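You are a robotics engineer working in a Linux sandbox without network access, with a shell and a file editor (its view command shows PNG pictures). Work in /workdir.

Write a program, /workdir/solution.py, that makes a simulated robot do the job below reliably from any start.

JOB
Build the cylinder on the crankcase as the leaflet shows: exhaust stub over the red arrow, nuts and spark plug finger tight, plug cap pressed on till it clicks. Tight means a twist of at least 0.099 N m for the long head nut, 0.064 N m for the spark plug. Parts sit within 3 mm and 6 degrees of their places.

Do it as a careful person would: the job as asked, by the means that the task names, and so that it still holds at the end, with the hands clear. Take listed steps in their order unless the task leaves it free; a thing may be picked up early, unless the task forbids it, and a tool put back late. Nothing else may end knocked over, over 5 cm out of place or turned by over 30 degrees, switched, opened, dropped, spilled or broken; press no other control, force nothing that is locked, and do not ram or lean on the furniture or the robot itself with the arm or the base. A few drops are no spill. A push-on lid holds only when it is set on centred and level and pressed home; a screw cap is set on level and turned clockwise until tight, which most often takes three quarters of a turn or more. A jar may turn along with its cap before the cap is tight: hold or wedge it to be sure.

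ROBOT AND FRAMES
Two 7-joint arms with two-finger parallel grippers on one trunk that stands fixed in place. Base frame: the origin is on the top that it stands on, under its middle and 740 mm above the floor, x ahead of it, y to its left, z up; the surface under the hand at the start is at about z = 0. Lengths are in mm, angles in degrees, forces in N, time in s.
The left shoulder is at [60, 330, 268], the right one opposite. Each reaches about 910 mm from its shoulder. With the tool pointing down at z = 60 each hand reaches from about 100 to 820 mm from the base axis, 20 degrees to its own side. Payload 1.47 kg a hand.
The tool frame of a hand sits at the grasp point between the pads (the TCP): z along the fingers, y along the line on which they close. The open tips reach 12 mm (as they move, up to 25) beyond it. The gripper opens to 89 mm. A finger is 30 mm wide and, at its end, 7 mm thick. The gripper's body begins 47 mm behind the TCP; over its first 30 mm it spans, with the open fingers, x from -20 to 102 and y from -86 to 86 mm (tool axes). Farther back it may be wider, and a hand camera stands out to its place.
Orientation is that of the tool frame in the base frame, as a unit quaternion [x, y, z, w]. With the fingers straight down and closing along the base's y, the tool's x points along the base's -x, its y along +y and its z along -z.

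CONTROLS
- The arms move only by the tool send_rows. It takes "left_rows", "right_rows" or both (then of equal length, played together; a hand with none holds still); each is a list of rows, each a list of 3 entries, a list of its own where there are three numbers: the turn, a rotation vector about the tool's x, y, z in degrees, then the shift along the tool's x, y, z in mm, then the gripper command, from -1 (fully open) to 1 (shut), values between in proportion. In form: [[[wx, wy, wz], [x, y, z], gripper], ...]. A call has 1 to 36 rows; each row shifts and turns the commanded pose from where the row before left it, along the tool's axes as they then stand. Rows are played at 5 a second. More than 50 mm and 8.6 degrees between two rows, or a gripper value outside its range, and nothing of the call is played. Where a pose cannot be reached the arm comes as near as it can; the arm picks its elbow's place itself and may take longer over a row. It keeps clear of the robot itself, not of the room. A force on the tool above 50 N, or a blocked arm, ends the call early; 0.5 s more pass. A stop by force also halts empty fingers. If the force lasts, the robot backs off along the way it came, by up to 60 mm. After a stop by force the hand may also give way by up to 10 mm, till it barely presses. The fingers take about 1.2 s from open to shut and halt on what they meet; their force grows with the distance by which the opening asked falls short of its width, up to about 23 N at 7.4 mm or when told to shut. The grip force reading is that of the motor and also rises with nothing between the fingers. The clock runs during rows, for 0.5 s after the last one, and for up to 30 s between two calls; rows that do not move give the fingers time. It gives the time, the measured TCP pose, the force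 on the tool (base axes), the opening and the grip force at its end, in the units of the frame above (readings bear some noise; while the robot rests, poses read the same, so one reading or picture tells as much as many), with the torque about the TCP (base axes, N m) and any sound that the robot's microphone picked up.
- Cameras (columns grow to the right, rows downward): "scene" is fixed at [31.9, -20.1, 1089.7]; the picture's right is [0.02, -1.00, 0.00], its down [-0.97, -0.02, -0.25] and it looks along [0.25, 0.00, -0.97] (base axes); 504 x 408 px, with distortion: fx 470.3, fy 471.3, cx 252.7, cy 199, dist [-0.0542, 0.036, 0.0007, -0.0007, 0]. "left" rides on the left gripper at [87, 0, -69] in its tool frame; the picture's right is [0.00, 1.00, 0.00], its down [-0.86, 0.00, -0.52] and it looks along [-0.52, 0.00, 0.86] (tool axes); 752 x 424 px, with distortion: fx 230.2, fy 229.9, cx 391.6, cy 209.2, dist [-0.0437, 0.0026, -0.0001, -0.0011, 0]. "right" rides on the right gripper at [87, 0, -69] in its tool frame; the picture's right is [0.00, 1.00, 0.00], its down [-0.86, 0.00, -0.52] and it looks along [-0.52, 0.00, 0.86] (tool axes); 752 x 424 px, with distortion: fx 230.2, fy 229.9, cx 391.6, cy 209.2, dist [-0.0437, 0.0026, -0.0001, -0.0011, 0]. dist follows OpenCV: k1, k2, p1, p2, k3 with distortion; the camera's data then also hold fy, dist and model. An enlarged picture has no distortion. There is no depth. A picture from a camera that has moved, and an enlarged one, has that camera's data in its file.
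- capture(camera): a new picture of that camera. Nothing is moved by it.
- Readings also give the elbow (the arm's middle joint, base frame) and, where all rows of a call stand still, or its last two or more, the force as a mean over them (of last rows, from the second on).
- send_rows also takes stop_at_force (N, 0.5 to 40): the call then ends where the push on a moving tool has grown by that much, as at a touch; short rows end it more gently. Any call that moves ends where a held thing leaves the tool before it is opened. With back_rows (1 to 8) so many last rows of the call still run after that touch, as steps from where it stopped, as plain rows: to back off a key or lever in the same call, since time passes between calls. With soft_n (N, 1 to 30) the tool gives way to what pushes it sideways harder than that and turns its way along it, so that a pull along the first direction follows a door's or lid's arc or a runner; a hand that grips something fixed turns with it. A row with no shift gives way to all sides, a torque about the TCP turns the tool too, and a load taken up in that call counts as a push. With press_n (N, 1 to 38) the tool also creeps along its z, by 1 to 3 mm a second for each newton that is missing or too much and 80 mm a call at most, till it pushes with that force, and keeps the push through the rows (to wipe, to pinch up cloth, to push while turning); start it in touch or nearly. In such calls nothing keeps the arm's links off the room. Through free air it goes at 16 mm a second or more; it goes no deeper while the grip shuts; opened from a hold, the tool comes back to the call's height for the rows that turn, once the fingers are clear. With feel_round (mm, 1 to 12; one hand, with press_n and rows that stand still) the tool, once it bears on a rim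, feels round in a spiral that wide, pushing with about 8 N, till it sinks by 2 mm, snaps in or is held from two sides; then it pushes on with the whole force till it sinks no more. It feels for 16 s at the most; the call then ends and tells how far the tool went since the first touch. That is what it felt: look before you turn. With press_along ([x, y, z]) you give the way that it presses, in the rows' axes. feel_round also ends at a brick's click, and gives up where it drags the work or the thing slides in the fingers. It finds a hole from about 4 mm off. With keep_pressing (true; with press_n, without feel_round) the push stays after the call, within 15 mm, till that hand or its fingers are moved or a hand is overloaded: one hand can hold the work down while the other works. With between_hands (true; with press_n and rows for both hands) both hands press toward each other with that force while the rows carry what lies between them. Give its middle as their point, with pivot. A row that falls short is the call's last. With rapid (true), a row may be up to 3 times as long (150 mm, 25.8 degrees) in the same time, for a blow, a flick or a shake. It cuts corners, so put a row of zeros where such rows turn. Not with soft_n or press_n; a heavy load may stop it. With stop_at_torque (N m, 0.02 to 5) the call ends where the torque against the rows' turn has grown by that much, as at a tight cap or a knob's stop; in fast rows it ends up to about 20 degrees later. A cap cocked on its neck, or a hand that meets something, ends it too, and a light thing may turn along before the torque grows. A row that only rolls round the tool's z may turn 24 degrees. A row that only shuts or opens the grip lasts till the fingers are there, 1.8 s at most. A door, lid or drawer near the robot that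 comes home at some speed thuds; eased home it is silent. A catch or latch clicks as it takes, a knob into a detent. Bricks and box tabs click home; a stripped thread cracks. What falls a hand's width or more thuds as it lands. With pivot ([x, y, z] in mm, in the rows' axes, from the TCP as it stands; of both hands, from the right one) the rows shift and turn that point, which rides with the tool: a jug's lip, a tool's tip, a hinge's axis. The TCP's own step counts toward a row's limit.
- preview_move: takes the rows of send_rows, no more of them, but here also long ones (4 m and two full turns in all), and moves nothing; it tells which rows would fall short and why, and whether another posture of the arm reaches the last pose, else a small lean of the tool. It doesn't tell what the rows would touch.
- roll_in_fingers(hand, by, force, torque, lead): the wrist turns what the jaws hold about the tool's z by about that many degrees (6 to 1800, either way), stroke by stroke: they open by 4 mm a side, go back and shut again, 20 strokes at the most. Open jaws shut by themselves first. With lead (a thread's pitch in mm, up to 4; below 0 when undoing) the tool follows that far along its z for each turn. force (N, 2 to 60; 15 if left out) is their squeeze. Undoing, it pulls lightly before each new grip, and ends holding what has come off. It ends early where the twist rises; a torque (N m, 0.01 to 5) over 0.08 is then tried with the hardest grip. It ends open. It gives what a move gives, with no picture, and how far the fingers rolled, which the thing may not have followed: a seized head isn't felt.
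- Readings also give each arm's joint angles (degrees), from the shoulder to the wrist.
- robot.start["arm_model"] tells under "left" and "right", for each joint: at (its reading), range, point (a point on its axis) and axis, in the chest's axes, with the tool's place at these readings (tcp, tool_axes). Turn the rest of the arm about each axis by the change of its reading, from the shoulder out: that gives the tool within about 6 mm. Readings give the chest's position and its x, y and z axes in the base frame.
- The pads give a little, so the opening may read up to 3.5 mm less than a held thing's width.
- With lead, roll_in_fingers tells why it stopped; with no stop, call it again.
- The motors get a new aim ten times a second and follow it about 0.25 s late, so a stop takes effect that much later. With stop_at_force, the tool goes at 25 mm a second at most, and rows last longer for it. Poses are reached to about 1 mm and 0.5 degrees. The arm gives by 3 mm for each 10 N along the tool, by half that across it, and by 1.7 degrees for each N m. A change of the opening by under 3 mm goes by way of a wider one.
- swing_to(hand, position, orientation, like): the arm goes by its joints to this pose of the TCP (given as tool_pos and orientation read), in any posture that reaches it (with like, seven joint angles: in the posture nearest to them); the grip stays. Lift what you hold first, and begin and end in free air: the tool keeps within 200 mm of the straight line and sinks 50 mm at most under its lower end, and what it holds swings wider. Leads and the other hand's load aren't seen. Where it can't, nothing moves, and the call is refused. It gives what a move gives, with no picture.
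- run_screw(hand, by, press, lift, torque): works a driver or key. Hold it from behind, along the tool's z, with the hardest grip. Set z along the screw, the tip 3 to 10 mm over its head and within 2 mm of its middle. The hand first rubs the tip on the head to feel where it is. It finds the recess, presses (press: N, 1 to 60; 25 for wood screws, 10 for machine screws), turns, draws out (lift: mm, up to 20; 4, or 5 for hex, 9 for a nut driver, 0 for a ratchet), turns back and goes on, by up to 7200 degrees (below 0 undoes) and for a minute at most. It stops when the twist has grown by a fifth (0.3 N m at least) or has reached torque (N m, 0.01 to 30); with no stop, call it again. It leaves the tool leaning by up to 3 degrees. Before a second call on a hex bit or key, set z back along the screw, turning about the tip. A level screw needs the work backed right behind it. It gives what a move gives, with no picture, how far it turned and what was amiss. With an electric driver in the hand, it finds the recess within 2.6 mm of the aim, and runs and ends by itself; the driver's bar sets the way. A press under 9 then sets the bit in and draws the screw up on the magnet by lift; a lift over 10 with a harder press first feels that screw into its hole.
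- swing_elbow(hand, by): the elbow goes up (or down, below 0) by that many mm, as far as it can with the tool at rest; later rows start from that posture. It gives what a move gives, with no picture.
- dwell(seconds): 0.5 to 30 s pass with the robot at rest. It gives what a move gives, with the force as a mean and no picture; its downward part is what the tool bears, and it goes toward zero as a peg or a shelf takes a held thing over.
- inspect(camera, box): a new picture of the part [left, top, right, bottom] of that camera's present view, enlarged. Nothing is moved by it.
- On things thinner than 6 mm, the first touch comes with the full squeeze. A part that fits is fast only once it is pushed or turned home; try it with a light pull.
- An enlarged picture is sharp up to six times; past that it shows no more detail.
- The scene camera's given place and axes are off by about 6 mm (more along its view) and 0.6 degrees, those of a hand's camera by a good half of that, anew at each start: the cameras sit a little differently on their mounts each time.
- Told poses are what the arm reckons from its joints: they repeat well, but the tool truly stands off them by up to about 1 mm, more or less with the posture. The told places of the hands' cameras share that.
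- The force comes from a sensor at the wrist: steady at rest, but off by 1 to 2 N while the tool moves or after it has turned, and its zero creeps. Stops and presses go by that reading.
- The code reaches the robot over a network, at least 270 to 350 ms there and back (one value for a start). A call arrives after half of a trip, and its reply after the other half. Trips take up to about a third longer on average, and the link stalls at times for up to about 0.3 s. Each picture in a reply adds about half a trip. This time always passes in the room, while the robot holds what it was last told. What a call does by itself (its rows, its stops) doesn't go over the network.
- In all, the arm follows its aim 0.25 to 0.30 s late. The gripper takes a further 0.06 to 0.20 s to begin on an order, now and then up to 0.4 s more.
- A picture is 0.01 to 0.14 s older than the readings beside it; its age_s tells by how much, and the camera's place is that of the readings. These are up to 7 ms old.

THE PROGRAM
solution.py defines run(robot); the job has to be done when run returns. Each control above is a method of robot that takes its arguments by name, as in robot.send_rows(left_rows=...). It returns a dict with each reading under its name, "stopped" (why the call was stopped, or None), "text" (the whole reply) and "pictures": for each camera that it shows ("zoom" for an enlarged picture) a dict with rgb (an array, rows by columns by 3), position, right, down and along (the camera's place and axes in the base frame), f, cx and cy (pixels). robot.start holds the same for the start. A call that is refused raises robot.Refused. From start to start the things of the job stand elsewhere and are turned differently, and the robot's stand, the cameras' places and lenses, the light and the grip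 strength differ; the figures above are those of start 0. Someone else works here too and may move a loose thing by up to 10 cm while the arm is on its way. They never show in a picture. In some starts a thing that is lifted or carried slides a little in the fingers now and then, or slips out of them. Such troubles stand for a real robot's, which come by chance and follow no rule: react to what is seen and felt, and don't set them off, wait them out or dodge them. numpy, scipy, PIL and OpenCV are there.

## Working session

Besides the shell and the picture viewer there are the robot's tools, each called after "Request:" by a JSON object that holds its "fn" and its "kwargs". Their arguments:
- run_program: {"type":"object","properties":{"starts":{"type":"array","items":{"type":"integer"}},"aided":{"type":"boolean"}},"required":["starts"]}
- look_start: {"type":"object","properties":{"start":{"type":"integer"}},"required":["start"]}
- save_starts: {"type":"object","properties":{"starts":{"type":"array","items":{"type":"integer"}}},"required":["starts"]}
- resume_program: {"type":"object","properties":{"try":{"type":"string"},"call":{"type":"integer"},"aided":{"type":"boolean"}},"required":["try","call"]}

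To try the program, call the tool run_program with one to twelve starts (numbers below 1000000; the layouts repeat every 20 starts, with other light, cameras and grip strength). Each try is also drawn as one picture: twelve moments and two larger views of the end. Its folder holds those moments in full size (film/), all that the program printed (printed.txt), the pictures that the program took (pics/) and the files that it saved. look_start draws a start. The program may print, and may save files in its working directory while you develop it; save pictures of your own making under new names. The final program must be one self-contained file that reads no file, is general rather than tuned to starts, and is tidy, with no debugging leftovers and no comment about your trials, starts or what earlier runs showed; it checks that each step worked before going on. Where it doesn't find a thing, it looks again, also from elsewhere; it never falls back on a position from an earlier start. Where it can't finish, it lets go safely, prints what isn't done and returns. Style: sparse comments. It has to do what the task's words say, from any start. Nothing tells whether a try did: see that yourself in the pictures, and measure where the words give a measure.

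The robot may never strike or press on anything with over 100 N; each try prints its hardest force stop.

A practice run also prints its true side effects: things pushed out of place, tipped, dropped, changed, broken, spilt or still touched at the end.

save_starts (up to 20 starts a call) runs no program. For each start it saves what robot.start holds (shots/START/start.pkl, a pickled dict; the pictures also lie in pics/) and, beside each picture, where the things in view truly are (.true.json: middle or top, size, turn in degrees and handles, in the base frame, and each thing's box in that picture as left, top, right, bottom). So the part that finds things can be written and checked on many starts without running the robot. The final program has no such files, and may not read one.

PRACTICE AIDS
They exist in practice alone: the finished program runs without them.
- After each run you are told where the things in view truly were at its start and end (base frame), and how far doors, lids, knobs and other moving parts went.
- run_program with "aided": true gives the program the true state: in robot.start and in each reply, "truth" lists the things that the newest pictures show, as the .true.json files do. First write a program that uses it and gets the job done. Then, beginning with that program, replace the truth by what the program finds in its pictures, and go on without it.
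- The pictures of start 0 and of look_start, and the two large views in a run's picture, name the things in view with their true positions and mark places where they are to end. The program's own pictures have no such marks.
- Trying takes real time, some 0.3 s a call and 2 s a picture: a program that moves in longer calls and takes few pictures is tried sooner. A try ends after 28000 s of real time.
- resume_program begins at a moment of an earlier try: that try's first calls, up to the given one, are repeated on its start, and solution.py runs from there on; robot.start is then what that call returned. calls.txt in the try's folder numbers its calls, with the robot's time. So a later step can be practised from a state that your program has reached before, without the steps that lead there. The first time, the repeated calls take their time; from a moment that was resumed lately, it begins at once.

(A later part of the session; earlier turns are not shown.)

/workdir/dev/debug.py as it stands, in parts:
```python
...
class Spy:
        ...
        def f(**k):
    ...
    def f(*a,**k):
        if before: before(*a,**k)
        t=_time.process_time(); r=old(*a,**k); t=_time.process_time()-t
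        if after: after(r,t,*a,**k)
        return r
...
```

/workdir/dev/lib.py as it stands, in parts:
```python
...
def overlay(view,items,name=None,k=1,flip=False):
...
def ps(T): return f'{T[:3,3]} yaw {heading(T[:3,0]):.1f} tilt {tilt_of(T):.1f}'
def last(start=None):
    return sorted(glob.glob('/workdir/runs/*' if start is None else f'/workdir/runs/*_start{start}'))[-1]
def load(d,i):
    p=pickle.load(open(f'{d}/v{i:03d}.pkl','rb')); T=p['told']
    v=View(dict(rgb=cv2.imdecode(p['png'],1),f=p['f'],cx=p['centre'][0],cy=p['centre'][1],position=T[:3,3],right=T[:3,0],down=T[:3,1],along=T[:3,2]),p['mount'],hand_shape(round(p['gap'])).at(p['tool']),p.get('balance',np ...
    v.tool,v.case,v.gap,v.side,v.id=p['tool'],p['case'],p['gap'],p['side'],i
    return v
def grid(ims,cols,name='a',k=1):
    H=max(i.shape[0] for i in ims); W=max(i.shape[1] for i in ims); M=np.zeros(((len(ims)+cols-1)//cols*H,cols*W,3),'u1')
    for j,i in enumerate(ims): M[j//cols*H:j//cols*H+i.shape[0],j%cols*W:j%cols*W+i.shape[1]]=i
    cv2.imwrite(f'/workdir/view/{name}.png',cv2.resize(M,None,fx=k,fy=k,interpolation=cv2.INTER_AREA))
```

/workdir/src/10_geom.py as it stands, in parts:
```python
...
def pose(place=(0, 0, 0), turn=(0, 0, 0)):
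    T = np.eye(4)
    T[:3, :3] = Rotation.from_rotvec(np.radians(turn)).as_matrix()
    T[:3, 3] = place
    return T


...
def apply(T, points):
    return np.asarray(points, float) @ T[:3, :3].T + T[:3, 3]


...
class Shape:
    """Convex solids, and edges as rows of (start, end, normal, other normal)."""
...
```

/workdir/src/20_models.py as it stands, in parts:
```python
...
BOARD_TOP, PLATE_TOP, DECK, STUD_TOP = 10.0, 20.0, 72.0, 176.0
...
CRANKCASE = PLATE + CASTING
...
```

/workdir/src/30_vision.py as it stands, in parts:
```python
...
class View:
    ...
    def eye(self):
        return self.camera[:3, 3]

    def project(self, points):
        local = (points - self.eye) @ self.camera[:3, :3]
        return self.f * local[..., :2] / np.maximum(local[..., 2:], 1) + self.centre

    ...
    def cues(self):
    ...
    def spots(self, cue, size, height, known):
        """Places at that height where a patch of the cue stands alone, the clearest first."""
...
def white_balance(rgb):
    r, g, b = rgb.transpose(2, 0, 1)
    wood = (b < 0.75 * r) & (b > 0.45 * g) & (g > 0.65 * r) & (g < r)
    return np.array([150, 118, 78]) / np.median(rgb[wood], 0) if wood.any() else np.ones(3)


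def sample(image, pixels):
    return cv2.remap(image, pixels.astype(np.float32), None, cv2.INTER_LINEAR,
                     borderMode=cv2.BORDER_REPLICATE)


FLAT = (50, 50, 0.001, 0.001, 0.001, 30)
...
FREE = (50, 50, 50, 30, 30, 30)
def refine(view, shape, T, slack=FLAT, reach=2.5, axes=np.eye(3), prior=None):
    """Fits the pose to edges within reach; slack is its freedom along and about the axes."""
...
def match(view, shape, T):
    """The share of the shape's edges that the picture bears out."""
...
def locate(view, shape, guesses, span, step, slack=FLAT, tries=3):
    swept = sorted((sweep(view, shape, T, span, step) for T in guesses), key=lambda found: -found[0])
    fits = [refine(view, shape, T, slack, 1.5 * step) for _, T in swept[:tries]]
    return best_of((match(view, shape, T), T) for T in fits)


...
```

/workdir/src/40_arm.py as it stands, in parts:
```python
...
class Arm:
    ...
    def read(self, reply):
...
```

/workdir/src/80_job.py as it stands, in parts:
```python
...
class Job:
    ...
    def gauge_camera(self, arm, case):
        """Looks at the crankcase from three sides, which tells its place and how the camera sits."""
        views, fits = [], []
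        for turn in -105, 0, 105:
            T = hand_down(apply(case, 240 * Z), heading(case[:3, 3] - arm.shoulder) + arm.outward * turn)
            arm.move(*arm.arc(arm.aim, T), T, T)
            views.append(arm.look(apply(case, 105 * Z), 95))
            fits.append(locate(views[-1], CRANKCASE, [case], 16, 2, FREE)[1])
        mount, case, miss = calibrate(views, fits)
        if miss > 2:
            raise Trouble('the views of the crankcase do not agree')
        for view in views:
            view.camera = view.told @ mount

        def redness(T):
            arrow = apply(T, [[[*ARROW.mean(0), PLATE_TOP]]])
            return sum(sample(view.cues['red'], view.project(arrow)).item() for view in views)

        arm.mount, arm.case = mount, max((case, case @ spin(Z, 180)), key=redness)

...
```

Request:
{"fn": "run_program", "kwargs": {"starts": [20,21,23,27,28,29,31,33,34,35,37,39], "aided": true}}

```text
start 20: the program ran to its end; ended at 87 s after 43 calls; force stops 0; side effects: none; picture: runs/013_start20/film.png
truly, at the start (base frame, mm): green base gasket middle [233.0, 295.0, 18.0], turned -90.0 degrees; black cylinder barrel middle [359.0, 160.0, 43.0], turned -90.0 degrees; copper head gasket middle [360.0, 295.0, 18.0], turned -90.0 degrees; cylinder head middle [233.0, 173.0, 22.0], turned 122.0 degrees; hollow dowel middle [363.0, 17.0, 17.0], turned -82.0 degrees; head washer middle [210.0, -140.0, 18.0], turned -90.0 degrees; head washer middle [210.0, -195.0, 18.0], turned -90.0 degrees; head washer middle [210.0, -250.0, 18.0], turned -90.0 degrees; head washer middle [210.0, -305.0, 18.0], turned -90.0 degrees; long head nut middle [142.0, -271.0, 7.0], turned 82.0 degrees; long head nut middle [307.0, -322.0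, 20.0], turned 155.0 degrees; long head nut middle [457.0, -356.0, 7.0], turned 87.0 degrees; long head nut middle [413.0, -17.0, 20.0], turned 122.0 degrees; spark plug middle [138.0, -126.0, 32.0], turned 120.0 degrees; red plug cap middle [332.0, -173.0, 38.0], turned 31.0 degrees; cylinder leaflet middle [570.0, -61.0, 133.0], turned -91.0 degrees
truly, at the end (base frame, mm): green base gasket middle [233.0, 295.0, 18.0], turned -90.0 degrees; black cylinder barrel middle [359.0, 160.0, 43.0], turned -90.0 degrees; copper head gasket middle [360.0, 295.0, 18.0], turned -90.0 degrees; cylinder head middle [233.0, 173.0, 22.0], turned 122.0 degrees; hollow dowel middle [150.0, 40.0, 7.0], turned -176.0 degrees; hollow dowel middle [363.0, 17.0, 17.0], turned -82.0 degrees; head washer middle [210.0, -140.0, 18.0], turned -90.0 degrees; head washer middle [210.0, -195.0, 18.0], turned -90.0 degrees; head washer middle [210.0, -250.0, 18.0], turned -90.0 degrees; head washer middle [210.0, -305.0, 18.0], turned -90.0 degrees; long head nut middle [142.0, -271.0, 7.0], turned 82.0 degrees; long head nut middle [307.0, -322.0, 20.0], turned 155.0 degrees; long head nut middle [457.0, -356.0, 7.0], turned 87.0 degrees; long head nut middle [413.0, -17.0, 20.0], turned 122.0 degrees; spark plug middle [138.0, -126.0, 32.0], turned 120.0 degrees; red plug cap middle [332.0, -173.0, 38.0], turned 31.0 degrees
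The cylinder is built.

start 21: the program ran to its end; ended at 85 s after 42 calls; force stops 0; side effects: none; picture: runs/013_start21/film.png
truly, at the start (base frame, mm): green base gasket middle [283.0, 245.0, 18.0], turned -90.0 degrees; black cylinder barrel middle [441.0, 55.0, 43.0], turned 90.0 degrees; copper head gasket middle [410.0, 245.0, 18.0], turned -90.0 degrees; cylinder head middle [201.0, 124.0, 21.0], turned 117.0 degrees; hollow dowel middle [261.0, -423.0, 17.0], turned -162.0 degrees; hollow dowel middle [346.0, -235.0, 17.0], turned -34.0 degrees; head washer middle [260.0, -190.0, 18.0], turned -90.0 degrees; head washer middle [260.0, -245.0, 18.0], turned -90.0 degrees; head washer middle [260.0, -300.0, 18.0], turned -90.0 degrees; head washer middle [260.0, -355.0, 18.0], turned -90.0 degrees; long head nut middle [290.0, -255.0, 20.0], turned 167.0 degrees; long head nut middle [437.0, -243.0, 20.0], turned 124.0 degrees; long head nut middle [302.0, -165.0, 20.0], turned -81.0 degrees; long head nut middle [222.0, -204.0, 20.0], turned 114.0 degrees; spark plug middle [501.0, -301.0, 32.0], turned 160.0 degrees; red plug cap middle [453.0, -131.0, 38.0], turned 8.0 degrees
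truly, at the end (base frame, mm): green base gasket middle [283.0, 245.0, 18.0], turned -90.0 degrees; black cylinder barrel middle [441.0, 55.0, 43.0], turned 90.0 degrees; copper head gasket middle [410.0, 245.0, 18.0], turned -90.0 degrees; cylinder head middle [201.0, 124.0, 21.0], turned 117.0 degrees; hollow dowel middle [261.0, -423.0, 17.0], turned -162.0 degrees; hollow dowel middle [346.0, -235.0, 17.0], turned -34.0 degrees; head washer middle [260.0, -190.0, 18.0], turned -90.0 degrees; head washer middle [260.0, -245.0, 18.0], turned -90.0 degrees; head washer middle [260.0, -300.0, 18.0], turned -90.0 degrees; head washer middle [260.0, -355.0, 18.0], turned -90.0 degrees; long head nut middle [290.0, -255.0, 20.0], turned 167.0 degrees; long head nut middle [437.0, -243.0, 20.0], turned 124.0 degrees; long head nut middle [302.0, -165.0, 20.0], turned -81.0 degrees; long head nut middle [222.0, -204.0, 20.0], turned 114.0 degrees; spark plug middle [501.0, -301.0, 32.0], turned 160.0 degrees; red plug cap middle [453.0, -131.0, 38.0], turned 8.0 degrees
The cylinder is built.

start 23: the program ran to its end; ended at 90 s after 45 calls; force stops 0; side effects: none; picture: runs/013_start23/film.png
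truly, at the start (base frame, mm): green base gasket middle [283.0, 395.0, 18.0], turned -90.0 degrees; black cylinder barrel middle [409.0, 260.0, 43.0], turned -90.0 degrees; copper head gasket middle [410.0, 395.0, 18.0], turned -90.0 degrees; cylinder head middle [201.0, 249.0, 21.0], turned -115.0 degrees; hollow dowel middle [359.0, -11.0, 17.0], turned 50.0 degrees; hollow dowel middle [299.0, -144.0, 17.0], turned -46.0 degrees; head washer middle [260.0, -40.0, 18.0], turned -90.0 degrees; head washer middle [260.0, -95.0, 18.0], turned -90.0 degrees; head washer middle [260.0, -150.0, 18.0], turned -90.0 degrees; head washer middle [260.0, -205.0, 18.0], turned -90.0 degrees; long head nut middle [338.0, -269.0, 20.0], turned -109.0 degrees; long head nut middle [180.0, 164.0, 10.0], turned 56.0 degrees; long head nut middle [470.0, 67.0, 20.0], turned -131.0 degrees; long head nut middle [402.0, -319.0, 7.0], turned 76.0 degrees; spark plug middle [213.0, -66.0, 42.0], turned -105.0 degrees; red plug cap middle [290.0, -263.0, 38.0], turned -79.0 degrees
truly, at the end (base frame, mm): green base gasket middle [283.0, 395.0, 18.0], turned -90.0 degrees; black cylinder barrel middle [409.0, 260.0, 43.0], turned -90.0 degrees; copper head gasket middle [410.0, 395.0, 18.0], turned -90.0 degrees; cylinder head middle [201.0, 249.0, 21.0], turned -115.0 degrees; hollow dowel middle [359.0, -11.0, 17.0], turned 50.0 degrees; hollow dowel middle [299.0, -144.0, 17.0], turned -46.0 degrees; head washer middle [260.0, -40.0, 18.0], turned -90.0 degrees; head washer middle [260.0, -95.0, 18.0], turned -90.0 degrees; head washer middle [260.0, -150.0, 18.0], turned -90.0 degrees; head washer middle [260.0, -205.0, 18.0], turned -90.0 degrees; long head nut middle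 [338.0, -269.0, 20.0], turned -109.0 degrees; long head nut middle [180.0, 164.0, 10.0], turned 56.0 degrees; long head nut middle [470.0, 67.0, 20.0], turned -131.0 degrees; long head nut middle [402.0, -319.0, 7.0], turned 76.0 degrees; spark plug middle [213.0, -66.0, 42.0], turned -105.0 degrees; red plug cap middle [290.0, -263.0, 38.0], turned -79.0 degrees
The cylinder is built.

start 27: the program ran to its end; ended at 80 s after 41 calls; force stops 0; side effects: none; picture: runs/013_start27/film.png
truly, at the start (base frame, mm): green base gasket middle [283.0, 345.0, 18.0], turned -90.0 degrees; black cylinder barrel middle [409.0, 210.0, 43.0], turned -90.0 degrees; copper head gasket middle [410.0, 345.0, 18.0], turned -90.0 degrees; cylinder head middle [251.0, 217.0, 22.0], turned 177.0 degrees; hollow dowel middle [378.0, -153.0, 17.0], turned 55.0 degrees; hollow dowel middle [172.0, -140.0, 7.0], turned -74.0 degrees; head washer middle [260.0, -90.0, 18.0], turned -90.0 degrees; head washer middle [260.0, -145.0, 18.0], turned -90.0 degrees; head washer middle [260.0, -200.0, 18.0], turned -90.0 degrees; head washer middle [260.0, -255.0, 18.0], turned -90.0 degrees; long head nut middle [297.0, -187.0, 20.0], turned 141.0 degrees; long head nut middle [353.0, -241.0, 20.0], turned 90.0 degrees; long head nut middle [412.0, 26.0, 20.0], turned 95.0 degrees; long head nut middle [262.0, -374.0, 7.0], turned -5.0 degrees; spark plug middle [150.0, -109.0, 9.0], turned -1.0 degrees; red plug cap middle [457.0, -321.0, 38.0], turned 6.0 degrees
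truly, at the end (base frame, mm): green base gasket middle [283.0, 345.0, 18.0], turned -90.0 degrees; black cylinder barrel middle [409.0, 210.0, 43.0], turned -90.0 degrees; copper head gasket middle [410.0, 345.0, 18.0], turned -90.0 degrees; cylinder head middle [251.0, 217.0, 22.0], turned 177.0 degrees; hollow dowel middle [378.0, -153.0, 17.0], turned 55.0 degrees; hollow dowel middle [172.0, -140.0, 7.0], turned -74.0 degrees; head washer middle [260.0, -90.0, 18.0], turned -90.0 degrees; head washer middle [260.0, -145.0, 18.0], turned -90.0 degrees; head washer middle [260.0, -200.0, 18.0], turned -90.0 degrees; head washer middle [260.0, -255.0, 18.0], turned -90.0 degrees; long head nut middle [297.0, -187.0, 20.0], turned 141.0 degrees; long head nut middle [353.0, -241.0, 20.0], turned 90.0 degrees; long head nut middle [412.0, 26.0, 20.0], turned 95.0 degrees; long head nut middle [262.0, -374.0, 7.0], turned -5.0 degrees; spark plug middle [150.0, -109.0, 9.0], turned -1.0 degrees; red plug cap middle [457.0, -321.0, 38.0], turned 6.0 degrees
The cylinder is built.

start 28: the program ran to its end; ended at 81 s after 45 calls; force stops 0; side effects: none; picture: runs/013_start28/film.png
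truly, at the start (base frame, mm): green base gasket middle [233.0, 295.0, 18.0], turned -90.0 degrees; black cylinder barrel middle [359.0, 160.0, 43.0], turned -90.0 degrees; copper head gasket middle [360.0, 295.0, 18.0], turned -90.0 degrees; cylinder head middle [199.0, 182.0, 22.0], turned 69.0 degrees; hollow dowel middle [130.0, -126.0, 7.0], turned -21.0 degrees; hollow dowel middle [444.0, 59.0, 7.0], turned -173.0 degrees; head washer middle [210.0, -140.0, 18.0], turned -90.0 degrees; head washer middle [210.0, -195.0, 18.0], turned -90.0 degrees; head washer middle [210.0, -250.0, 18.0], turned -90.0 degrees; head washer middle [210.0, -305.0, 18.0], turned -90.0 degrees; long head nut middle [124.0, 7.0, 10.0], turned 168.0 degrees; long head nut middle [273.0, -415.0, 10.0], turned -22.0 degrees; long head nut middle [330.0, -182.0, 20.0], turned 92.0 degrees; long head nut middle [428.0, -46.0, 20.0], turned 48.0 degrees; spark plug middle [381.0, 16.0, 42.0], turned 50.0 degrees; red plug cap middle [305.0, -117.0, 38.0], turned -178.0 degrees
truly, at the end (base frame, mm): green base gasket middle [233.0, 295.0, 18.0], turned -90.0 degrees; black cylinder barrel middle [359.0, 160.0, 43.0], turned -90.0 degrees; copper head gasket middle [360.0, 295.0, 18.0], turned -90.0 degrees; cylinder head middle [199.0, 182.0, 22.0], turned 69.0 degrees; hollow dowel middle [444.0, 59.0, 7.0], turned -173.0 degrees; head washer middle [210.0, -140.0, 18.0], turned -90.0 degrees; head washer middle [210.0, -195.0, 18.0], turned -90.0 degrees; head washer middle [210.0, -250.0, 18.0], turned -90.0 degrees; head washer middle [210.0, -305.0, 18.0], turned -90.0 degrees; long head nut middle [124.0, 7.0, 10.0], turned 168.0 degrees; long head nut middle [273.0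, -415.0, 10.0], turned -22.0 degrees; long head nut middle [330.0, -182.0, 20.0], turned 92.0 degrees; long head nut middle [428.0, -46.0, 20.0], turned 48.0 degrees; spark plug middle [381.0, 16.0, 42.0], turned 50.0 degrees; red plug cap middle [305.0, -117.0, 38.0], turned -178.0 degrees; cylinder leaflet middle [567.0, 0.0, 133.0], turned -88.0 degrees
The cylinder is built.

start 29: the program ran to its end; ended at 31 s after 11 calls; force stops 0; side effects: none; picture: runs/013_start29/film.png
truly, at the start (base frame, mm): green base gasket middle [283.0, 345.0, 18.0], turned -90.0 degrees; black cylinder barrel middle [437.0, 187.0, 43.0], turned -76.0 degrees; copper head gasket middle [410.0, 345.0, 18.0], turned -90.0 degrees; cylinder head middle [275.0, 210.0, 22.0], turned -90.0 degrees; head washer middle [260.0, -90.0, 18.0], turned -90.0 degrees; head washer middle [260.0, -145.0, 18.0], turned -90.0 degrees; head washer middle [260.0, -200.0, 18.0], turned -90.0 degrees; head washer middle [260.0, -255.0, 18.0], turned -90.0 degrees; long head nut middle [421.0, -332.0, 20.0], turned 100.0 degrees; long head nut middle [504.0, -168.0, 7.0], turned -91.0 degrees; long head nut middle [179.0, -248.0, 10.0], turned -99.0 degrees; long head nut middle [501.0, -110.0, 7.0], turned -86.0 degrees; spark plug middle [302.0, -305.0, 42.0], turned -23.0 degrees; red plug cap middle [287.0, -381.0, 10.0], turned -3.0 degrees; crankcase stand middle [300.0, 40.0, 93.0], turned -90.0 degrees; cylinder parts board middle [345.0, 40.0, 12.0], turned -90.0 degrees
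truly, at the end (base frame, mm): green base gasket middle [283.0, 345.0, 18.0], turned -90.0 degrees; black cylinder barrel middle [437.0, 187.0, 43.0], turned -76.0 degrees; copper head gasket middle [410.0, 345.0, 18.0], turned -90.0 degrees; cylinder head middle [275.0, 210.0, 22.0], turned -90.0 degrees; hollow dowel middle [162.0, -61.0, 7.0], turned 28.0 degrees; hollow dowel middle [169.0, 117.0, 7.0], turned 162.0 degrees; head washer middle [260.0, -90.0, 18.0], turned -90.0 degrees; head washer middle [260.0, -145.0, 18.0], turned -90.0 degrees; head washer middle [260.0, -200.0, 18.0], turned -90.0 degrees; head washer middle [260.0, -255.0, 18.0], turned -90.0 degrees; long head nut middle [421.0, -332.0, 20.0], turned 100.0 degrees; long head nut middle [504.0, -168.0, 7.0], turned -91.0 degrees; long head nut middle [179.0, -248.0, 10.0], turned -99.0 degrees; long head nut middle [501.0, -110.0, 7.0], turned -86.0 degrees; spark plug middle [302.0, -305.0, 42.0], turned -23.0 degrees; red plug cap middle [287.0, -381.0, 10.0], turned -3.0 degrees
Stopped: the views of the crankcase do not agree. Not done: 2 x dowel, 1 x base gasket, 1 x barrel, 1 x head gasket, 1 x head, 4 x washer, 4 x nut, 1 x spark plug, 1 x plug cap.

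start 31: the program ran to its end; ended at 19 s after 9 calls; force stops 0; side effects: none; picture: runs/013_start31/film.png
truly, at the start (base frame, mm): green base gasket middle [283.0, 345.0, 18.0], turned -90.0 degrees; black cylinder barrel middle [442.0, 190.0, 43.0], turned -12.0 degrees; copper head gasket middle [410.0, 345.0, 18.0], turned -90.0 degrees; cylinder head middle [196.0, 221.0, 20.0], turned 164.0 degrees; hollow dowel middle [322.0, -92.0, 17.0], turned 162.0 degrees; hollow dowel middle [292.0, -292.0, 17.0], turned 8.0 degrees; head washer middle [260.0, -90.0, 18.0], turned -90.0 degrees; head washer middle [260.0, -145.0, 18.0], turned -90.0 degrees; head washer middle [260.0, -200.0, 18.0], turned -90.0 degrees; head washer middle [260.0, -255.0, 18.0], turned -90.0 degrees; long head nut middle [242.0, 138.0, 20.0], turned -38.0 degrees; long head nut middle [442.0, 53.0, 20.0], turned -50.0 degrees; long head nut middle [489.0, -295.0, 10.0], turned -62.0 degrees; long head nut middle [198.0, -146.0, 7.0], turned -46.0 degrees; spark plug middle [223.0, -279.0, 42.0], turned -40.0 degrees; red plug cap middle [222.0, -218.0, 38.0], turned -160.0 degrees
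truly, at the end (base frame, mm): green base gasket middle [283.0, 345.0, 18.0], turned -90.0 degrees; black cylinder barrel middle [442.0, 190.0, 43.0], turned -12.0 degrees; copper head gasket middle [410.0, 345.0, 18.0], turned -90.0 degrees; cylinder head middle [196.0, 221.0, 20.0], turned 164.0 degrees; hollow dowel middle [322.0, -92.0, 17.0], turned 162.0 degrees; hollow dowel middle [292.0, -292.0, 17.0], turned 8.0 degrees; head washer middle [260.0, -90.0, 18.0], turned -90.0 degrees; head washer middle [260.0, -145.0, 18.0], turned -90.0 degrees; head washer middle [260.0, -200.0, 18.0], turned -90.0 degrees; head washer middle [260.0, -255.0, 18.0], turned -90.0 degrees; long head nut middle [242.0, 138.0, 20.0], turned -38.0 degrees; long head nut middle [442.0, 53.0, 20.0], turned -50.0 degrees; long head nut middle [489.0, -295.0, 10.0], turned -62.0 degrees; long head nut middle [198.0, -146.0, 7.0], turned -46.0 degrees; spark plug middle [223.0, -279.0, 42.0], turned -40.0 degrees; red plug cap middle [222.0, -218.0, 38.0], turned -160.0 degrees
Stopped: the crankcase was not found. Not done: 2 x dowel, 1 x base gasket, 1 x barrel, 1 x head gasket, 1 x head, 4 x washer, 4 x nut, 1 x spark plug, 1 x plug cap.

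start 33: the program ran to its end; ended at 30 s after 11 calls; force stops 0; side effects: none; picture: runs/013_start33/film.png
truly, at the start (base frame, mm): green base gasket middle [283.0, 345.0, 18.0], turned -90.0 degrees; black cylinder barrel middle [362.0, 206.0, 43.0], turned -1.0 degrees; copper head gasket middle [410.0, 345.0, 18.0], turned -90.0 degrees; cylinder head middle [205.0, 228.0, 21.0], turned -102.0 degrees; hollow dowel middle [413.0, -367.0, 7.0], turned 56.0 degrees; hollow dowel middle [491.0, -269.0, 7.0], turned -39.0 degrees; head washer middle [260.0, -90.0, 18.0], turned -90.0 degrees; head washer middle [260.0, -145.0, 18.0], turned -90.0 degrees; head washer middle [260.0, -200.0, 18.0], turned -90.0 degrees; head washer middle [260.0, -255.0, 18.0], turned -90.0 degrees; long head nut middle [421.0, 87.0, 20.0], turned -61.0 degrees; long head nut middle [433.0, -194.0, 20.0], turned 41.0 degrees; long head nut middle [465.0, -54.0, 20.0], turned 134.0 degrees; long head nut middle [365.0, -281.0, 20.0], turned -70.0 degrees; spark plug middle [411.0, 46.0, 42.0], turned 36.0 degrees; red plug cap middle [182.0, -307.0, 10.0], turned 92.0 degrees
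truly, at the end (base frame, mm): green base gasket middle [283.0, 345.0, 18.0], turned -90.0 degrees; black cylinder barrel middle [362.0, 206.0, 43.0], turned -1.0 degrees; copper head gasket middle [410.0, 345.0, 18.0], turned -90.0 degrees; cylinder head middle [205.0, 228.0, 21.0], turned -102.0 degrees; hollow dowel middle [413.0, -367.0, 7.0], turned 56.0 degrees; hollow dowel middle [491.0, -269.0, 7.0], turned -39.0 degrees; head washer middle [260.0, -90.0, 18.0], turned -90.0 degrees; head washer middle [260.0, -145.0, 18.0], turned -90.0 degrees; head washer middle [260.0, -200.0, 18.0], turned -90.0 degrees; head washer middle [260.0, -255.0, 18.0], turned -90.0 degrees; long head nut middle [421.0, 87.0, 20.0], turned -61.0 degrees; long head nut middle [433.0, -194.0, 20.0], turned 41.0 degrees; long head nut middle [465.0, -54.0, 20.0], turned 134.0 degrees; long head nut middle [365.0, -281.0, 20.0], turned -70.0 degrees; spark plug middle [411.0, 46.0, 42.0], turned 36.0 degrees; red plug cap middle [182.0, -307.0, 10.0], turned 92.0 degrees
Stopped: the views of the crankcase do not agree. Not done: 2 x dowel, 1 x base gasket, 1 x barrel, 1 x head gasket, 1 x head, 4 x washer, 4 x nut, 1 x spark plug, 1 x plug cap.

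start 34: the program ran to its end; ended at 83 s after 44 calls; force stops 0; side effects: none; picture: runs/013_start34/film.png
truly, at the start (base frame, mm): green base gasket middle [283.0, 295.0, 18.0], turned -90.0 degrees; black cylinder barrel middle [447.0, 5.0, 43.0], turned -174.0 degrees; copper head gasket middle [410.0, 295.0, 18.0], turned -90.0 degrees; cylinder head middle [346.0, 145.0, 22.0], turned 137.0 degrees; hollow dowel middle [461.0, -200.0, 17.0], turned 80.0 degrees; hollow dowel middle [417.0, -238.0, 17.0], turned -55.0 degrees; head washer middle [260.0, -140.0, 18.0], turned -90.0 degrees; head washer middle [260.0, -195.0, 18.0], turned -90.0 degrees; head washer middle [260.0, -250.0, 18.0], turned -90.0 degrees; head washer middle [260.0, -305.0, 18.0], turned -90.0 degrees; long head nut middle [448.0, -111.0, 20.0], turned -108.0 degrees; long head nut middle [352.0, -347.0, 20.0], turned -163.0 degrees; long head nut middle [226.0, -225.0, 20.0], turned -17.0 degrees; long head nut middle [193.0, -150.0, 10.0], turned 76.0 degrees; spark plug middle [200.0, -266.0, 32.0], turned -91.0 degrees; red plug cap middle [164.0, -75.0, 28.0], turned -154.0 degrees
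truly, at the end (base frame, mm): green base gasket middle [283.0, 295.0, 18.0], turned -90.0 degrees; black cylinder barrel middle [447.0, 5.0, 43.0], turned -174.0 degrees; copper head gasket middle [410.0, 295.0, 18.0], turned -90.0 degrees; cylinder head middle [346.0, 145.0, 22.0], turned 137.0 degrees; hollow dowel middle [461.0, -200.0, 17.0], turned 80.0 degrees; hollow dowel middle [417.0, -238.0, 17.0], turned -55.0 degrees; head washer middle [260.0, -140.0, 18.0], turned -90.0 degrees; head washer middle [260.0, -195.0, 18.0], turned -90.0 degrees; head washer middle [260.0, -250.0, 18.0], turned -90.0 degrees; head washer middle [260.0, -305.0, 18.0], turned -90.0 degrees; long head nut middle [448.0, -111.0, 20.0], turned -108.0 degrees; long head nut middle [352.0, -347.0, 20.0], turned -163.0 degrees; long head nut middle [226.0, -225.0, 20.0], turned -17.0 degrees; long head nut middle [193.0, -150.0, 10.0], turned 76.0 degrees; spark plug middle [200.0, -266.0, 32.0], turned -91.0 degrees; red plug cap middle [164.0, -75.0, 28.0], turned -154.0 degrees
The cylinder is built.

start 35: the program ran to its end; ended at 30 s after 11 calls; force stops 0; side effects: none; picture: runs/013_start35/film.png
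truly, at the start (base frame, mm): green base gasket middle [283.0, 345.0, 18.0], turned -90.0 degrees; black cylinder barrel middle [422.0, 200.0, 43.0], turned 139.0 degrees; copper head gasket middle [410.0, 345.0, 18.0], turned -90.0 degrees; cylinder head middle [218.0, 214.0, 22.0], turned 63.0 degrees; hollow dowel middle [415.0, -357.0, 7.0], turned -102.0 degrees; head washer middle [260.0, -90.0, 18.0], turned -90.0 degrees; head washer middle [260.0, -145.0, 18.0], turned -90.0 degrees; head washer middle [260.0, -200.0, 18.0], turned -90.0 degrees; head washer middle [260.0, -255.0, 18.0], turned -90.0 degrees; long head nut middle [163.0, 58.0, 10.0], turned 165.0 degrees; long head nut middle [448.0, 90.0, 20.0], turned 110.0 degrees; long head nut middle [334.0, -267.0, 20.0], turned 46.0 degrees; long head nut middle [466.0, -184.0, 20.0], turned -60.0 degrees; spark plug middle [357.0, -135.0, 42.0], turned 164.0 degrees; red plug cap middle [342.0, -339.0, 38.0], turned -31.0 degrees; crankcase stand middle [300.0, 40.0, 93.0], turned -90.0 degrees
truly, at the end (base frame, mm): green base gasket middle [283.0, 345.0, 18.0], turned -90.0 degrees; black cylinder barrel middle [422.0, 200.0, 43.0], turned 139.0 degrees; copper head gasket middle [410.0, 345.0, 18.0], turned -90.0 degrees; cylinder head middle [218.0, 214.0, 22.0], turned 63.0 degrees; hollow dowel middle [415.0, -357.0, 7.0], turned -102.0 degrees; head washer middle [260.0, -90.0, 18.0], turned -90.0 degrees; head washer middle [260.0, -145.0, 18.0], turned -90.0 degrees; head washer middle [260.0, -200.0, 18.0], turned -90.0 degrees; head washer middle [260.0, -255.0, 18.0], turned -90.0 degrees; long head nut middle [163.0, 58.0, 10.0], turned 165.0 degrees; long head nut middle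 [448.0, 90.0, 20.0], turned 110.0 degrees; long head nut middle [334.0, -267.0, 20.0], turned 46.0 degrees; long head nut middle [466.0, -184.0, 20.0], turned -60.0 degrees; spark plug middle [357.0, -135.0, 42.0], turned 164.0 degrees; red plug cap middle [342.0, -339.0, 38.0], turned -31.0 degrees; crankcase stand middle [300.0, 40.0, 93.0], turned -90.0 degrees
Stopped: the views of the crankcase do not agree. Not done: 2 x dowel, 1 x base gasket, 1 x barrel, 1 x head gasket, 1 x head, 4 x washer, 4 x nut, 1 x spark plug, 1 x plug cap.

start 37: the program ran to its end; ended at 84 s after 42 calls; force stops 0; side effects: none; picture: runs/013_start37/film.png
truly, at the start (base frame, mm): green base gasket middle [283.0, 345.0, 18.0], turned -90.0 degrees; black cylinder barrel middle [409.0, 210.0, 43.0], turned -90.0 degrees; copper head gasket middle [410.0, 345.0, 18.0], turned -90.0 degrees; cylinder head middle [172.0, 201.0, 17.0], turned -88.0 degrees; hollow dowel middle [356.0, -301.0, 17.0], turned -68.0 degrees; hollow dowel middle [204.0, -119.0, 7.0], turned -100.0 degrees; head washer middle [260.0, -90.0, 18.0], turned -90.0 degrees; head washer middle [260.0, -145.0, 18.0], turned -90.0 degrees; head washer middle [260.0, -200.0, 18.0], turned -90.0 degrees; head washer middle [260.0, -255.0, 18.0], turned -90.0 degrees; long head nut middle [196.0, -301.0, 10.0], turned -105.0 degrees; long head nut middle [451.0, 103.0, 20.0], turned 112.0 degrees; long head nut middle [342.0, -331.0, 20.0], turned 0.0 degrees; long head nut middle [177.0, -63.0, 10.0], turned -122.0 degrees; spark plug middle [513.0, -167.0, 16.0], turned 149.0 degrees; red plug cap middle [223.0, -82.0, 38.0], turned 151.0 degrees
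truly, at the end (base frame, mm): green base gasket middle [283.0, 345.0, 18.0], turned -90.0 degrees; black cylinder barrel middle [409.0, 210.0, 43.0], turned -90.0 degrees; copper head gasket middle [410.0, 345.0, 18.0], turned -90.0 degrees; cylinder head middle [172.0, 201.0, 17.0], turned -88.0 degrees; hollow dowel middle [356.0, -301.0, 17.0], turned -68.0 degrees; hollow dowel middle [204.0, -119.0, 7.0], turned -100.0 degrees; head washer middle [260.0, -90.0, 18.0], turned -90.0 degrees; head washer middle [260.0, -145.0, 18.0], turned -90.0 degrees; head washer middle [260.0, -200.0, 18.0], turned -90.0 degrees; head washer middle [260.0, -255.0, 18.0], turned -90.0 degrees; long head nut middle [196.0, -301.0, 10.0], turned -105.0 degrees; long head nut middle [451.0, 103.0, 20.0], turned 112.0 degrees; long head nut middle [342.0, -331.0, 20.0], turned 0.0 degrees; long head nut middle [177.0, -63.0, 10.0], turned -122.0 degrees; spark plug middle [513.0, -167.0, 16.0], turned 149.0 degrees; red plug cap middle [223.0, -82.0, 38.0], turned 151.0 degrees
The cylinder is built.

start 39: the program ran to its end; ended at 77 s after 35 calls; force stops 0; side effects: none; picture: runs/013_start39/film.png
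truly, at the start (base frame, mm): green base gasket middle [283.0, 245.0, 18.0], turned -90.0 degrees; black cylinder barrel middle [409.0, 110.0, 43.0], turned -90.0 degrees; copper head gasket middle [410.0, 245.0, 18.0], turned -90.0 degrees; cylinder head middle [205.0, 111.0, 21.0], turned 108.0 degrees; hollow dowel middle [452.0, -36.0, 17.0], turned -155.0 degrees; hollow dowel middle [349.0, -199.0, 17.0], turned 10.0 degrees; head washer middle [260.0, -190.0, 18.0], turned -90.0 degrees; head washer middle [260.0, -245.0, 18.0], turned -90.0 degrees; head washer middle [260.0, -300.0, 18.0], turned -90.0 degrees; head washer middle [260.0, -355.0, 18.0], turned -90.0 degrees; long head nut middle [491.0, 24.0, 10.0], turned 45.0 degrees; long head nut middle [190.0, -390.0, 7.0], turned -80.0 degrees; long head nut middle [425.0, -228.0, 20.0], turned 104.0 degrees; long head nut middle [421.0, -305.0, 20.0], turned 28.0 degrees; spark plug middle [354.0, -167.0, 42.0], turned -168.0 degrees; red plug cap middle [212.0, -422.0, 38.0], turned -51.0 degrees
truly, at the end (base frame, mm): green base gasket middle [283.0, 245.0, 18.0], turned -90.0 degrees; black cylinder barrel middle [409.0, 110.0, 43.0], turned -90.0 degrees; copper head gasket middle [410.0, 245.0, 18.0], turned -90.0 degrees; cylinder head middle [205.0, 111.0, 21.0], turned 108.0 degrees; hollow dowel middle [452.0, -36.0, 17.0], turned -155.0 degrees; hollow dowel middle [349.0, -199.0, 17.0], turned 10.0 degrees; head washer middle [260.0, -190.0, 18.0], turned -90.0 degrees; head washer middle [260.0, -245.0, 18.0], turned -90.0 degrees; head washer middle [260.0, -300.0, 18.0], turned -90.0 degrees; head washer middle [260.0, -355.0, 18.0], turned -90.0 degrees; long head nut middle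 [491.0, 24.0, 10.0], turned 45.0 degrees; long head nut middle [190.0, -390.0, 7.0], turned -80.0 degrees; long head nut middle [425.0, -228.0, 20.0], turned 104.0 degrees; long head nut middle [421.0, -305.0, 20.0], turned 28.0 degrees; spark plug middle [354.0, -167.0, 42.0], turned -168.0 degrees; red plug cap middle [212.0, -422.0, 38.0], turned -51.0 degrees
Stopped: the views of the crankcase do not agree. Not done: 2 x dowel, 1 x base gasket, 1 x barrel, 1 x head gasket, 1 x head, 4 x washer, 4 x nut, 1 x spark plug, 1 x plug cap.
```

```bash
cd /workdir; for d in runs/013_*; do echo $d $(grep -E "crankcase|calibrate|\] end" $d/out.txt | cut -d']' -f2- | tr '\n' ';' | sed 's/calibrate//g'); done
```

```text
runs/013_start20 crankcase [247.1 -7. 0. ] y-0 t0.0 0.72 1.6s; miss 0.3; miss 1.77; end real 145;
runs/013_start21 crankcase [299.7 -58.3 0. ] y0 t0.0 0.71 1.7s; miss 0.36; miss 0.18; end real 108;
runs/013_start23 crankcase [296.1 92.8 0. ] y0 t0.0 0.77 4.2s; miss 0.27; miss 0.23; end real 142;
runs/013_start27 crankcase [303.9 42.9 0. ] y-0 t0.0 0.65 1.6s; miss 0.31; miss 0.53; end real 128;
runs/013_start28 crankcase [249.1 -10.4 0. ] y0 t0.0 0.75 1.7s; miss 0.25; miss 0.36; end real 110;
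runs/013_start29 crankcase [300.8 38.1 0. ] y-0 t0.0 0.64 1.8s; miss 2.59; end real 48;
runs/013_start31 end real 31;
runs/013_start33 crankcase [303. 43.1 0. ] y-90 t0.0 0.58 1.8s; miss 2.5; end real 47;
runs/013_start34 crankcase [295.3 -4.3 0. ] y0 t0.0 0.72 1.9s; miss 0.32; miss 0.19; end real 122;
runs/013_start35 crankcase [302.2 34.3 0. ] y-89 t0.0 0.58 1.7s; miss 4.2; end real 36;
runs/013_start37 crankcase [305.7 45.4 0. ] y0 t0.0 0.6 1.8s; miss 0.36; miss 0.29; end real 120;
runs/013_start39 crankcase [297.3 -69. 0. ] y0 t0.0 0.73 1.7s; miss 0.38; miss 2.08; end real 93;
```

```bash
cd /workdir && cat > dev/t7.py <<'E'
exec(open('/workdir/dev/lib.py').read())
ims=[]
for s in (29,33):
  for i in (2,3,4):
    v=load(last(s),i); sc,T=locate(v,CRANKCASE,[pose([300,40,0])],16,2,FREE); print(s,i,round(sc,2),ps(T)); ims.append(overlay(v,[(CRANKCASE,T)])[:,130:630])
grid(ims,3)
E
python3 dev/t7.py
```

```text
29 2 0.77 [295.9   40.17   7.35] yaw -0.2 tilt 0.2
29 3 0.77 [300.1   35.29   7.56] yaw -0.1 tilt 0.3
29 4 0.63 [302.65  39.1    4.72] yaw -0.0 tilt 1.0
33 2 0.8 [298.86  39.23   7.17] yaw -0.1 tilt 0.4
33 3 0.76 [301.83  39.89   7.41] yaw -0.1 tilt 0.3
33 4 0.65 [298.8   41.15   4.71] yaw 0.0 tilt 0.6
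```

View /workdir/view/a.png

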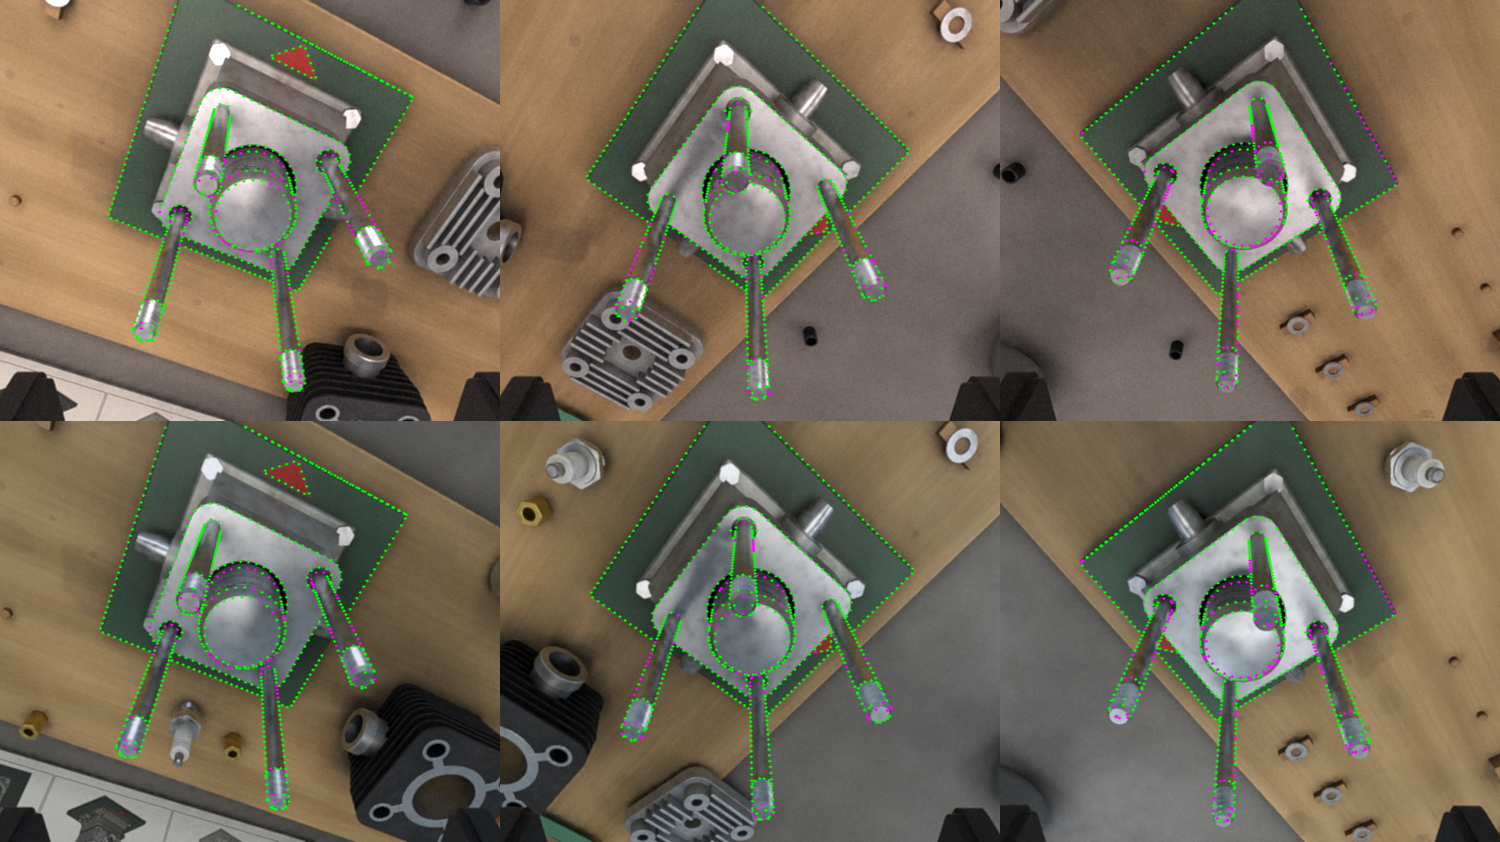

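```bash
cd /workdir && cat > dev/t7.py <<'E'
exec(open('/workdir/dev/lib.py').read())
ims=[]
for s,i in ((31,1),(31,2),(33,1)):
    v=load(last(s),i); v.balance=white_balance(v.rgb); print(v.balance); P=v.spots('green',170,PLATE_TOP,Shape()); print(P[:5])
    ims+=[v.rgb.astype('u1')[:,:,::-1],cv2.cvtColor(np.uint8(255*v.cues['green']),8)]
    for point in P[:3]:
        guesses = [pose([*point[:2], 0], Z * yaw) for yaw in range(-90, 90, 6)]
        score, T = locate(v, CRANKCASE, guesses, 64, 4, FLAT, 2); U=refine(v, CRANKCASE, T, FREE); print(score,ps(T),match(v,CRANKCASE,U),ps(U))
grid(ims,2,k=.7)
E
python3 dev/t7.py
```

```text
[0.83 0.78 0.72]
[[286. 340.  20.]]
0.1111111111111111 [320.45 313.24  -0.  ] yaw -47.9 tilt 0.0 0.09880239520958084 [317.69 314.72  -2.42] yaw -49.0 tilt 1.2
[0.94 0.87 0.8 ]
[[284. 338.  20.]]
0.08169934640522876 [315.06 276.17  -0.  ] yaw -70.5 tilt 0.0 0.1188118811881188 [308.67 278.31  -8.83] yaw -69.8 tilt 3.1
[1.07 1.   0.91]
[[284. 350.  20.]
 [354.  18.  20.]]
0.12941176470588237 [304.   333.98  -0.  ] yaw -11.0 tilt 0.0 0.11515151515151516 [300.63 334.44 -12.93] yaw -10.6 tilt 2.6
0.5819209039548022 [299.14  39.88   0.  ] yaw -89.9 tilt 0.0 0.5779036827195467 [303.02  43.11   7.02] yaw -89.9 tilt 1.0
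```

View /workdir/view/a.png

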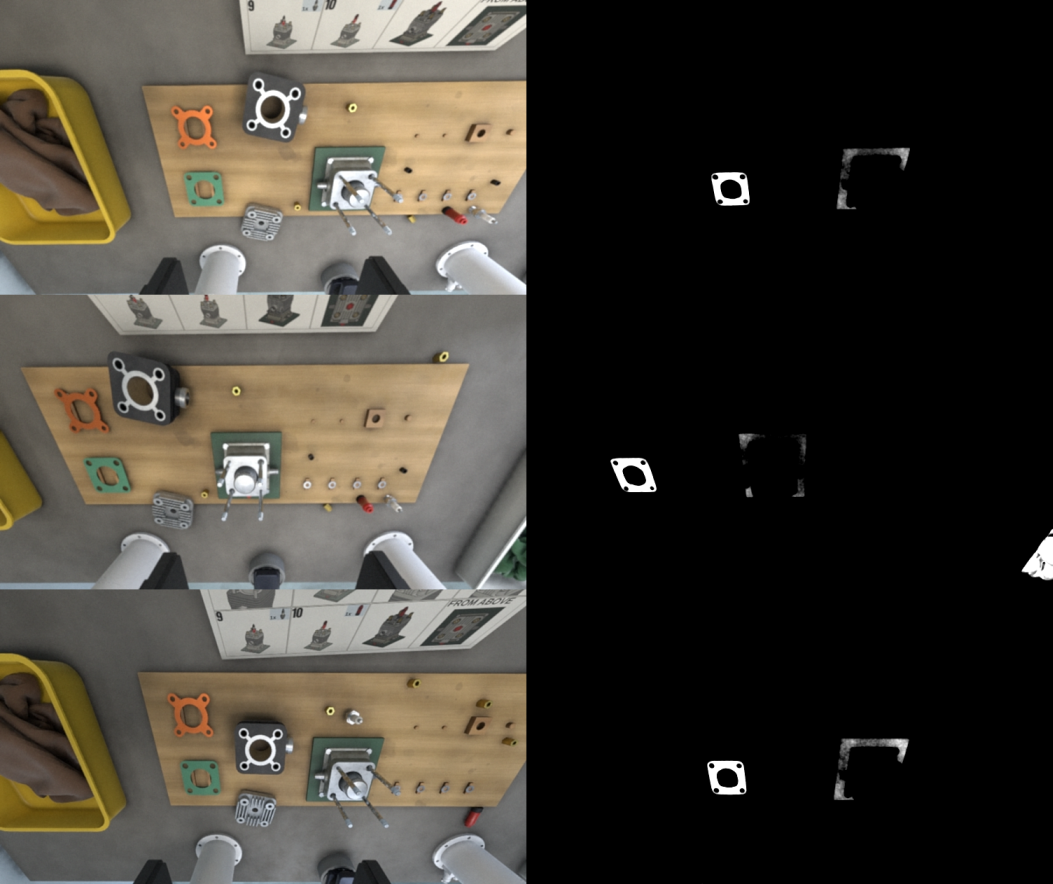

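```bash
cd /workdir && cat >> dev/lib.py <<'E'
def meta(d,i): return pickle.load(open(f'{d}/v{i:03d}.pkl','rb'))
def ids(d): return [int(f[-7:-4]) for f in sorted(glob.glob(d+'/v???.pkl'))]
KN={'barrel':barrel,'copper':head_gasket,'green base':base_gasket,'cylinder head':head,'washer':washer,'dowel':dowel,'nut':nut,'cap':cap,'spark':plug}
def kind_of(t): return next((k for n,k in KN.items() if n in t['name']),None)
def true_case(tr):
    g=[t for t in tr if 'green base' in t['name']][0]['centre']; return pose([g[0]+17,g[1]-305,0])
E
cat > dev/t7.py <<'E'
exec(open('/workdir/dev/lib.py').read())
for d in sorted(glob.glob('runs/013*')):
  for i in ids(d):
    m=meta(d,i)
    if m['wide'] and (i==1 or m['side']=='right'):
        v=load(d,i); b=white_balance(v.rgb); C=true_case(meta(d,1)['truth']); im=cv2.GaussianBlur(v.rgb,(0,0),1.5)*b.astype('f4')+3
        o=[]
        for p in ([62,60,20],[62,0,20],[200,300*np.sign(v.eye[1]),0],[-17+31,305,18],[110+26,305,18]):
            c=sample(im,v.project(apply(C,[[p]])))[0,0]; o.append(f'{c[0]:.0f} {c[1]/c[0]:.2f} {c[2]/c[1]:.2f}')
        print(d[-2:],m['side'][0],b,' | '.join(o))
E
python3 dev/t7.py
```

```text
20 l [1.01 0.94 0.9 ] 78 1.20 0.77 | 72 1.18 0.78 | 98 0.92 0.87 | 92 1.43 0.74 | 213 0.53 0.50
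20 r [0.79 0.76 0.72] 70 1.21 0.76 | 69 1.14 0.78 | 92 0.92 0.88 | 91 1.41 0.74 | 132 0.52 0.52
20 r [0.79 0.75 0.71] 71 1.21 0.76 | 70 1.14 0.78 | 94 0.91 0.88 | 91 1.41 0.73 | 132 0.52 0.52
21 l [1.1  1.07 1.05] 81 1.22 0.78 | 79 1.18 0.80 | 110 0.92 0.87 | 91 1.45 0.74 | 215 0.53 0.50
21 r [0.84 0.84 0.83] 76 1.18 0.77 | 80 1.11 0.79 | 103 0.92 0.89 | 93 1.40 0.74 | 126 0.55 0.54
21 r [0.93 0.92 0.92] 75 1.18 0.77 | 79 1.11 0.80 | 103 0.93 0.89 | 91 1.44 0.73 | 138 0.51 0.49
23 l [0.98 0.93 0.89] 83 1.14 0.81 | 78 1.12 0.81 | 98 0.91 0.88 | 82 1.41 0.75 | 150 0.58 0.58
23 r [0.88 0.81 0.74] 67 1.25 0.75 | 63 1.17 0.78 | 95 0.92 0.87 | 62 1.16 0.72 | 54 0.95 0.93
23 r [0.89 0.81 0.75] 67 1.24 0.77 | 65 1.17 0.78 | 93 0.91 0.88 | 59 0.89 0.68 | 40 0.94 0.92
27 l [1.08 1.01 0.92] 79 1.17 0.79 | 74 1.12 0.82 | 90 0.91 0.86 | 83 1.44 0.74 | 192 0.52 0.51
27 r [0.92 0.84 0.73] 67 1.21 0.75 | 61 1.11 0.78 | 103 0.92 0.88 | 84 1.28 0.72 | 62 0.95 0.90
27 r [0.87 0.79 0.69] 65 1.23 0.75 | 64 1.15 0.76 | 106 0.92 0.88 | 84 1.41 0.73 | 117 0.97 0.91
28 l [1.08 0.98 0.93] 78 1.19 0.79 | 74 1.17 0.80 | 93 0.93 0.89 | 88 1.44 0.75 | 193 0.55 0.55
28 r [0.86 0.8  0.76] 74 1.20 0.77 | 72 1.14 0.80 | 89 0.92 0.89 | 89 1.41 0.75 | 133 0.52 0.52
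28 r [0.89 0.83 0.79] 72 1.22 0.76 | 74 1.15 0.79 | 89 0.91 0.88 | 90 1.41 0.75 | 133 0.53 0.54
29 l [0.99 1.   0.91] 83 1.14 0.79 | 75 1.13 0.80 | 101 0.92 0.86 | 85 1.45 0.74 | 194 0.52 0.50
31 l [0.83 0.78 0.72] 83 1.12 0.80 | 74 1.11 0.82 | 97 0.91 0.86 | 85 1.42 0.74 | 195 0.52 0.51
33 l [1.07 1.   0.91] 82 1.17 0.80 | 73 1.16 0.81 | 100 0.93 0.87 | 83 1.45 0.75 | 202 0.52 0.50
34 l [1.26 1.19 1.08] 71 1.24 0.78 | 63 1.22 0.78 | 110 0.94 0.89 | 87 1.45 0.75 | 149 0.61 0.58
34 r [1.16 1.1  1.01] 64 1.28 0.77 | 59 1.18 0.81 | 101 0.93 0.89 | 90 1.46 0.75 | 115 0.54 0.54
34 r [1.11 1.05 0.96] 65 1.27 0.77 | 62 1.18 0.80 | 103 0.93 0.89 | 89 1.47 0.75 | 91 0.53 0.57
35 l [1.09 1.05 1.01] 80 1.14 0.80 | 75 1.15 0.81 | 98 0.92 0.87 | 83 1.46 0.75 | 195 0.52 0.50
37 l [1.07 1.1  1.05] 87 1.18 0.74 | 80 1.12 0.76 | 107 0.91 0.83 | 99 1.36 0.70 | 204 0.54 0.50
37 r [1.02 1.06 1.07] 67 1.25 0.76 | 62 1.15 0.80 | 104 0.93 0.89 | 90 1.33 0.75 | 64 0.93 0.91
37 r [0.96 0.99 0.99] 69 1.24 0.77 | 68 1.17 0.78 | 104 0.92 0.88 | 87 1.42 0.75 | 130 0.99 0.95
39 l [1.03 0.98 0.89] 60 1.07 0.75 | 72 1.18 0.79 | 104 0.93 0.88 | 89 1.45 0.74 | 163 0.57 0.57
39 r [1.11 1.04 0.95] 71 1.20 0.78 | 70 1.14 0.80 | 101 0.92 0.89 | 91 1.45 0.74 | 135 0.53 0.52
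```

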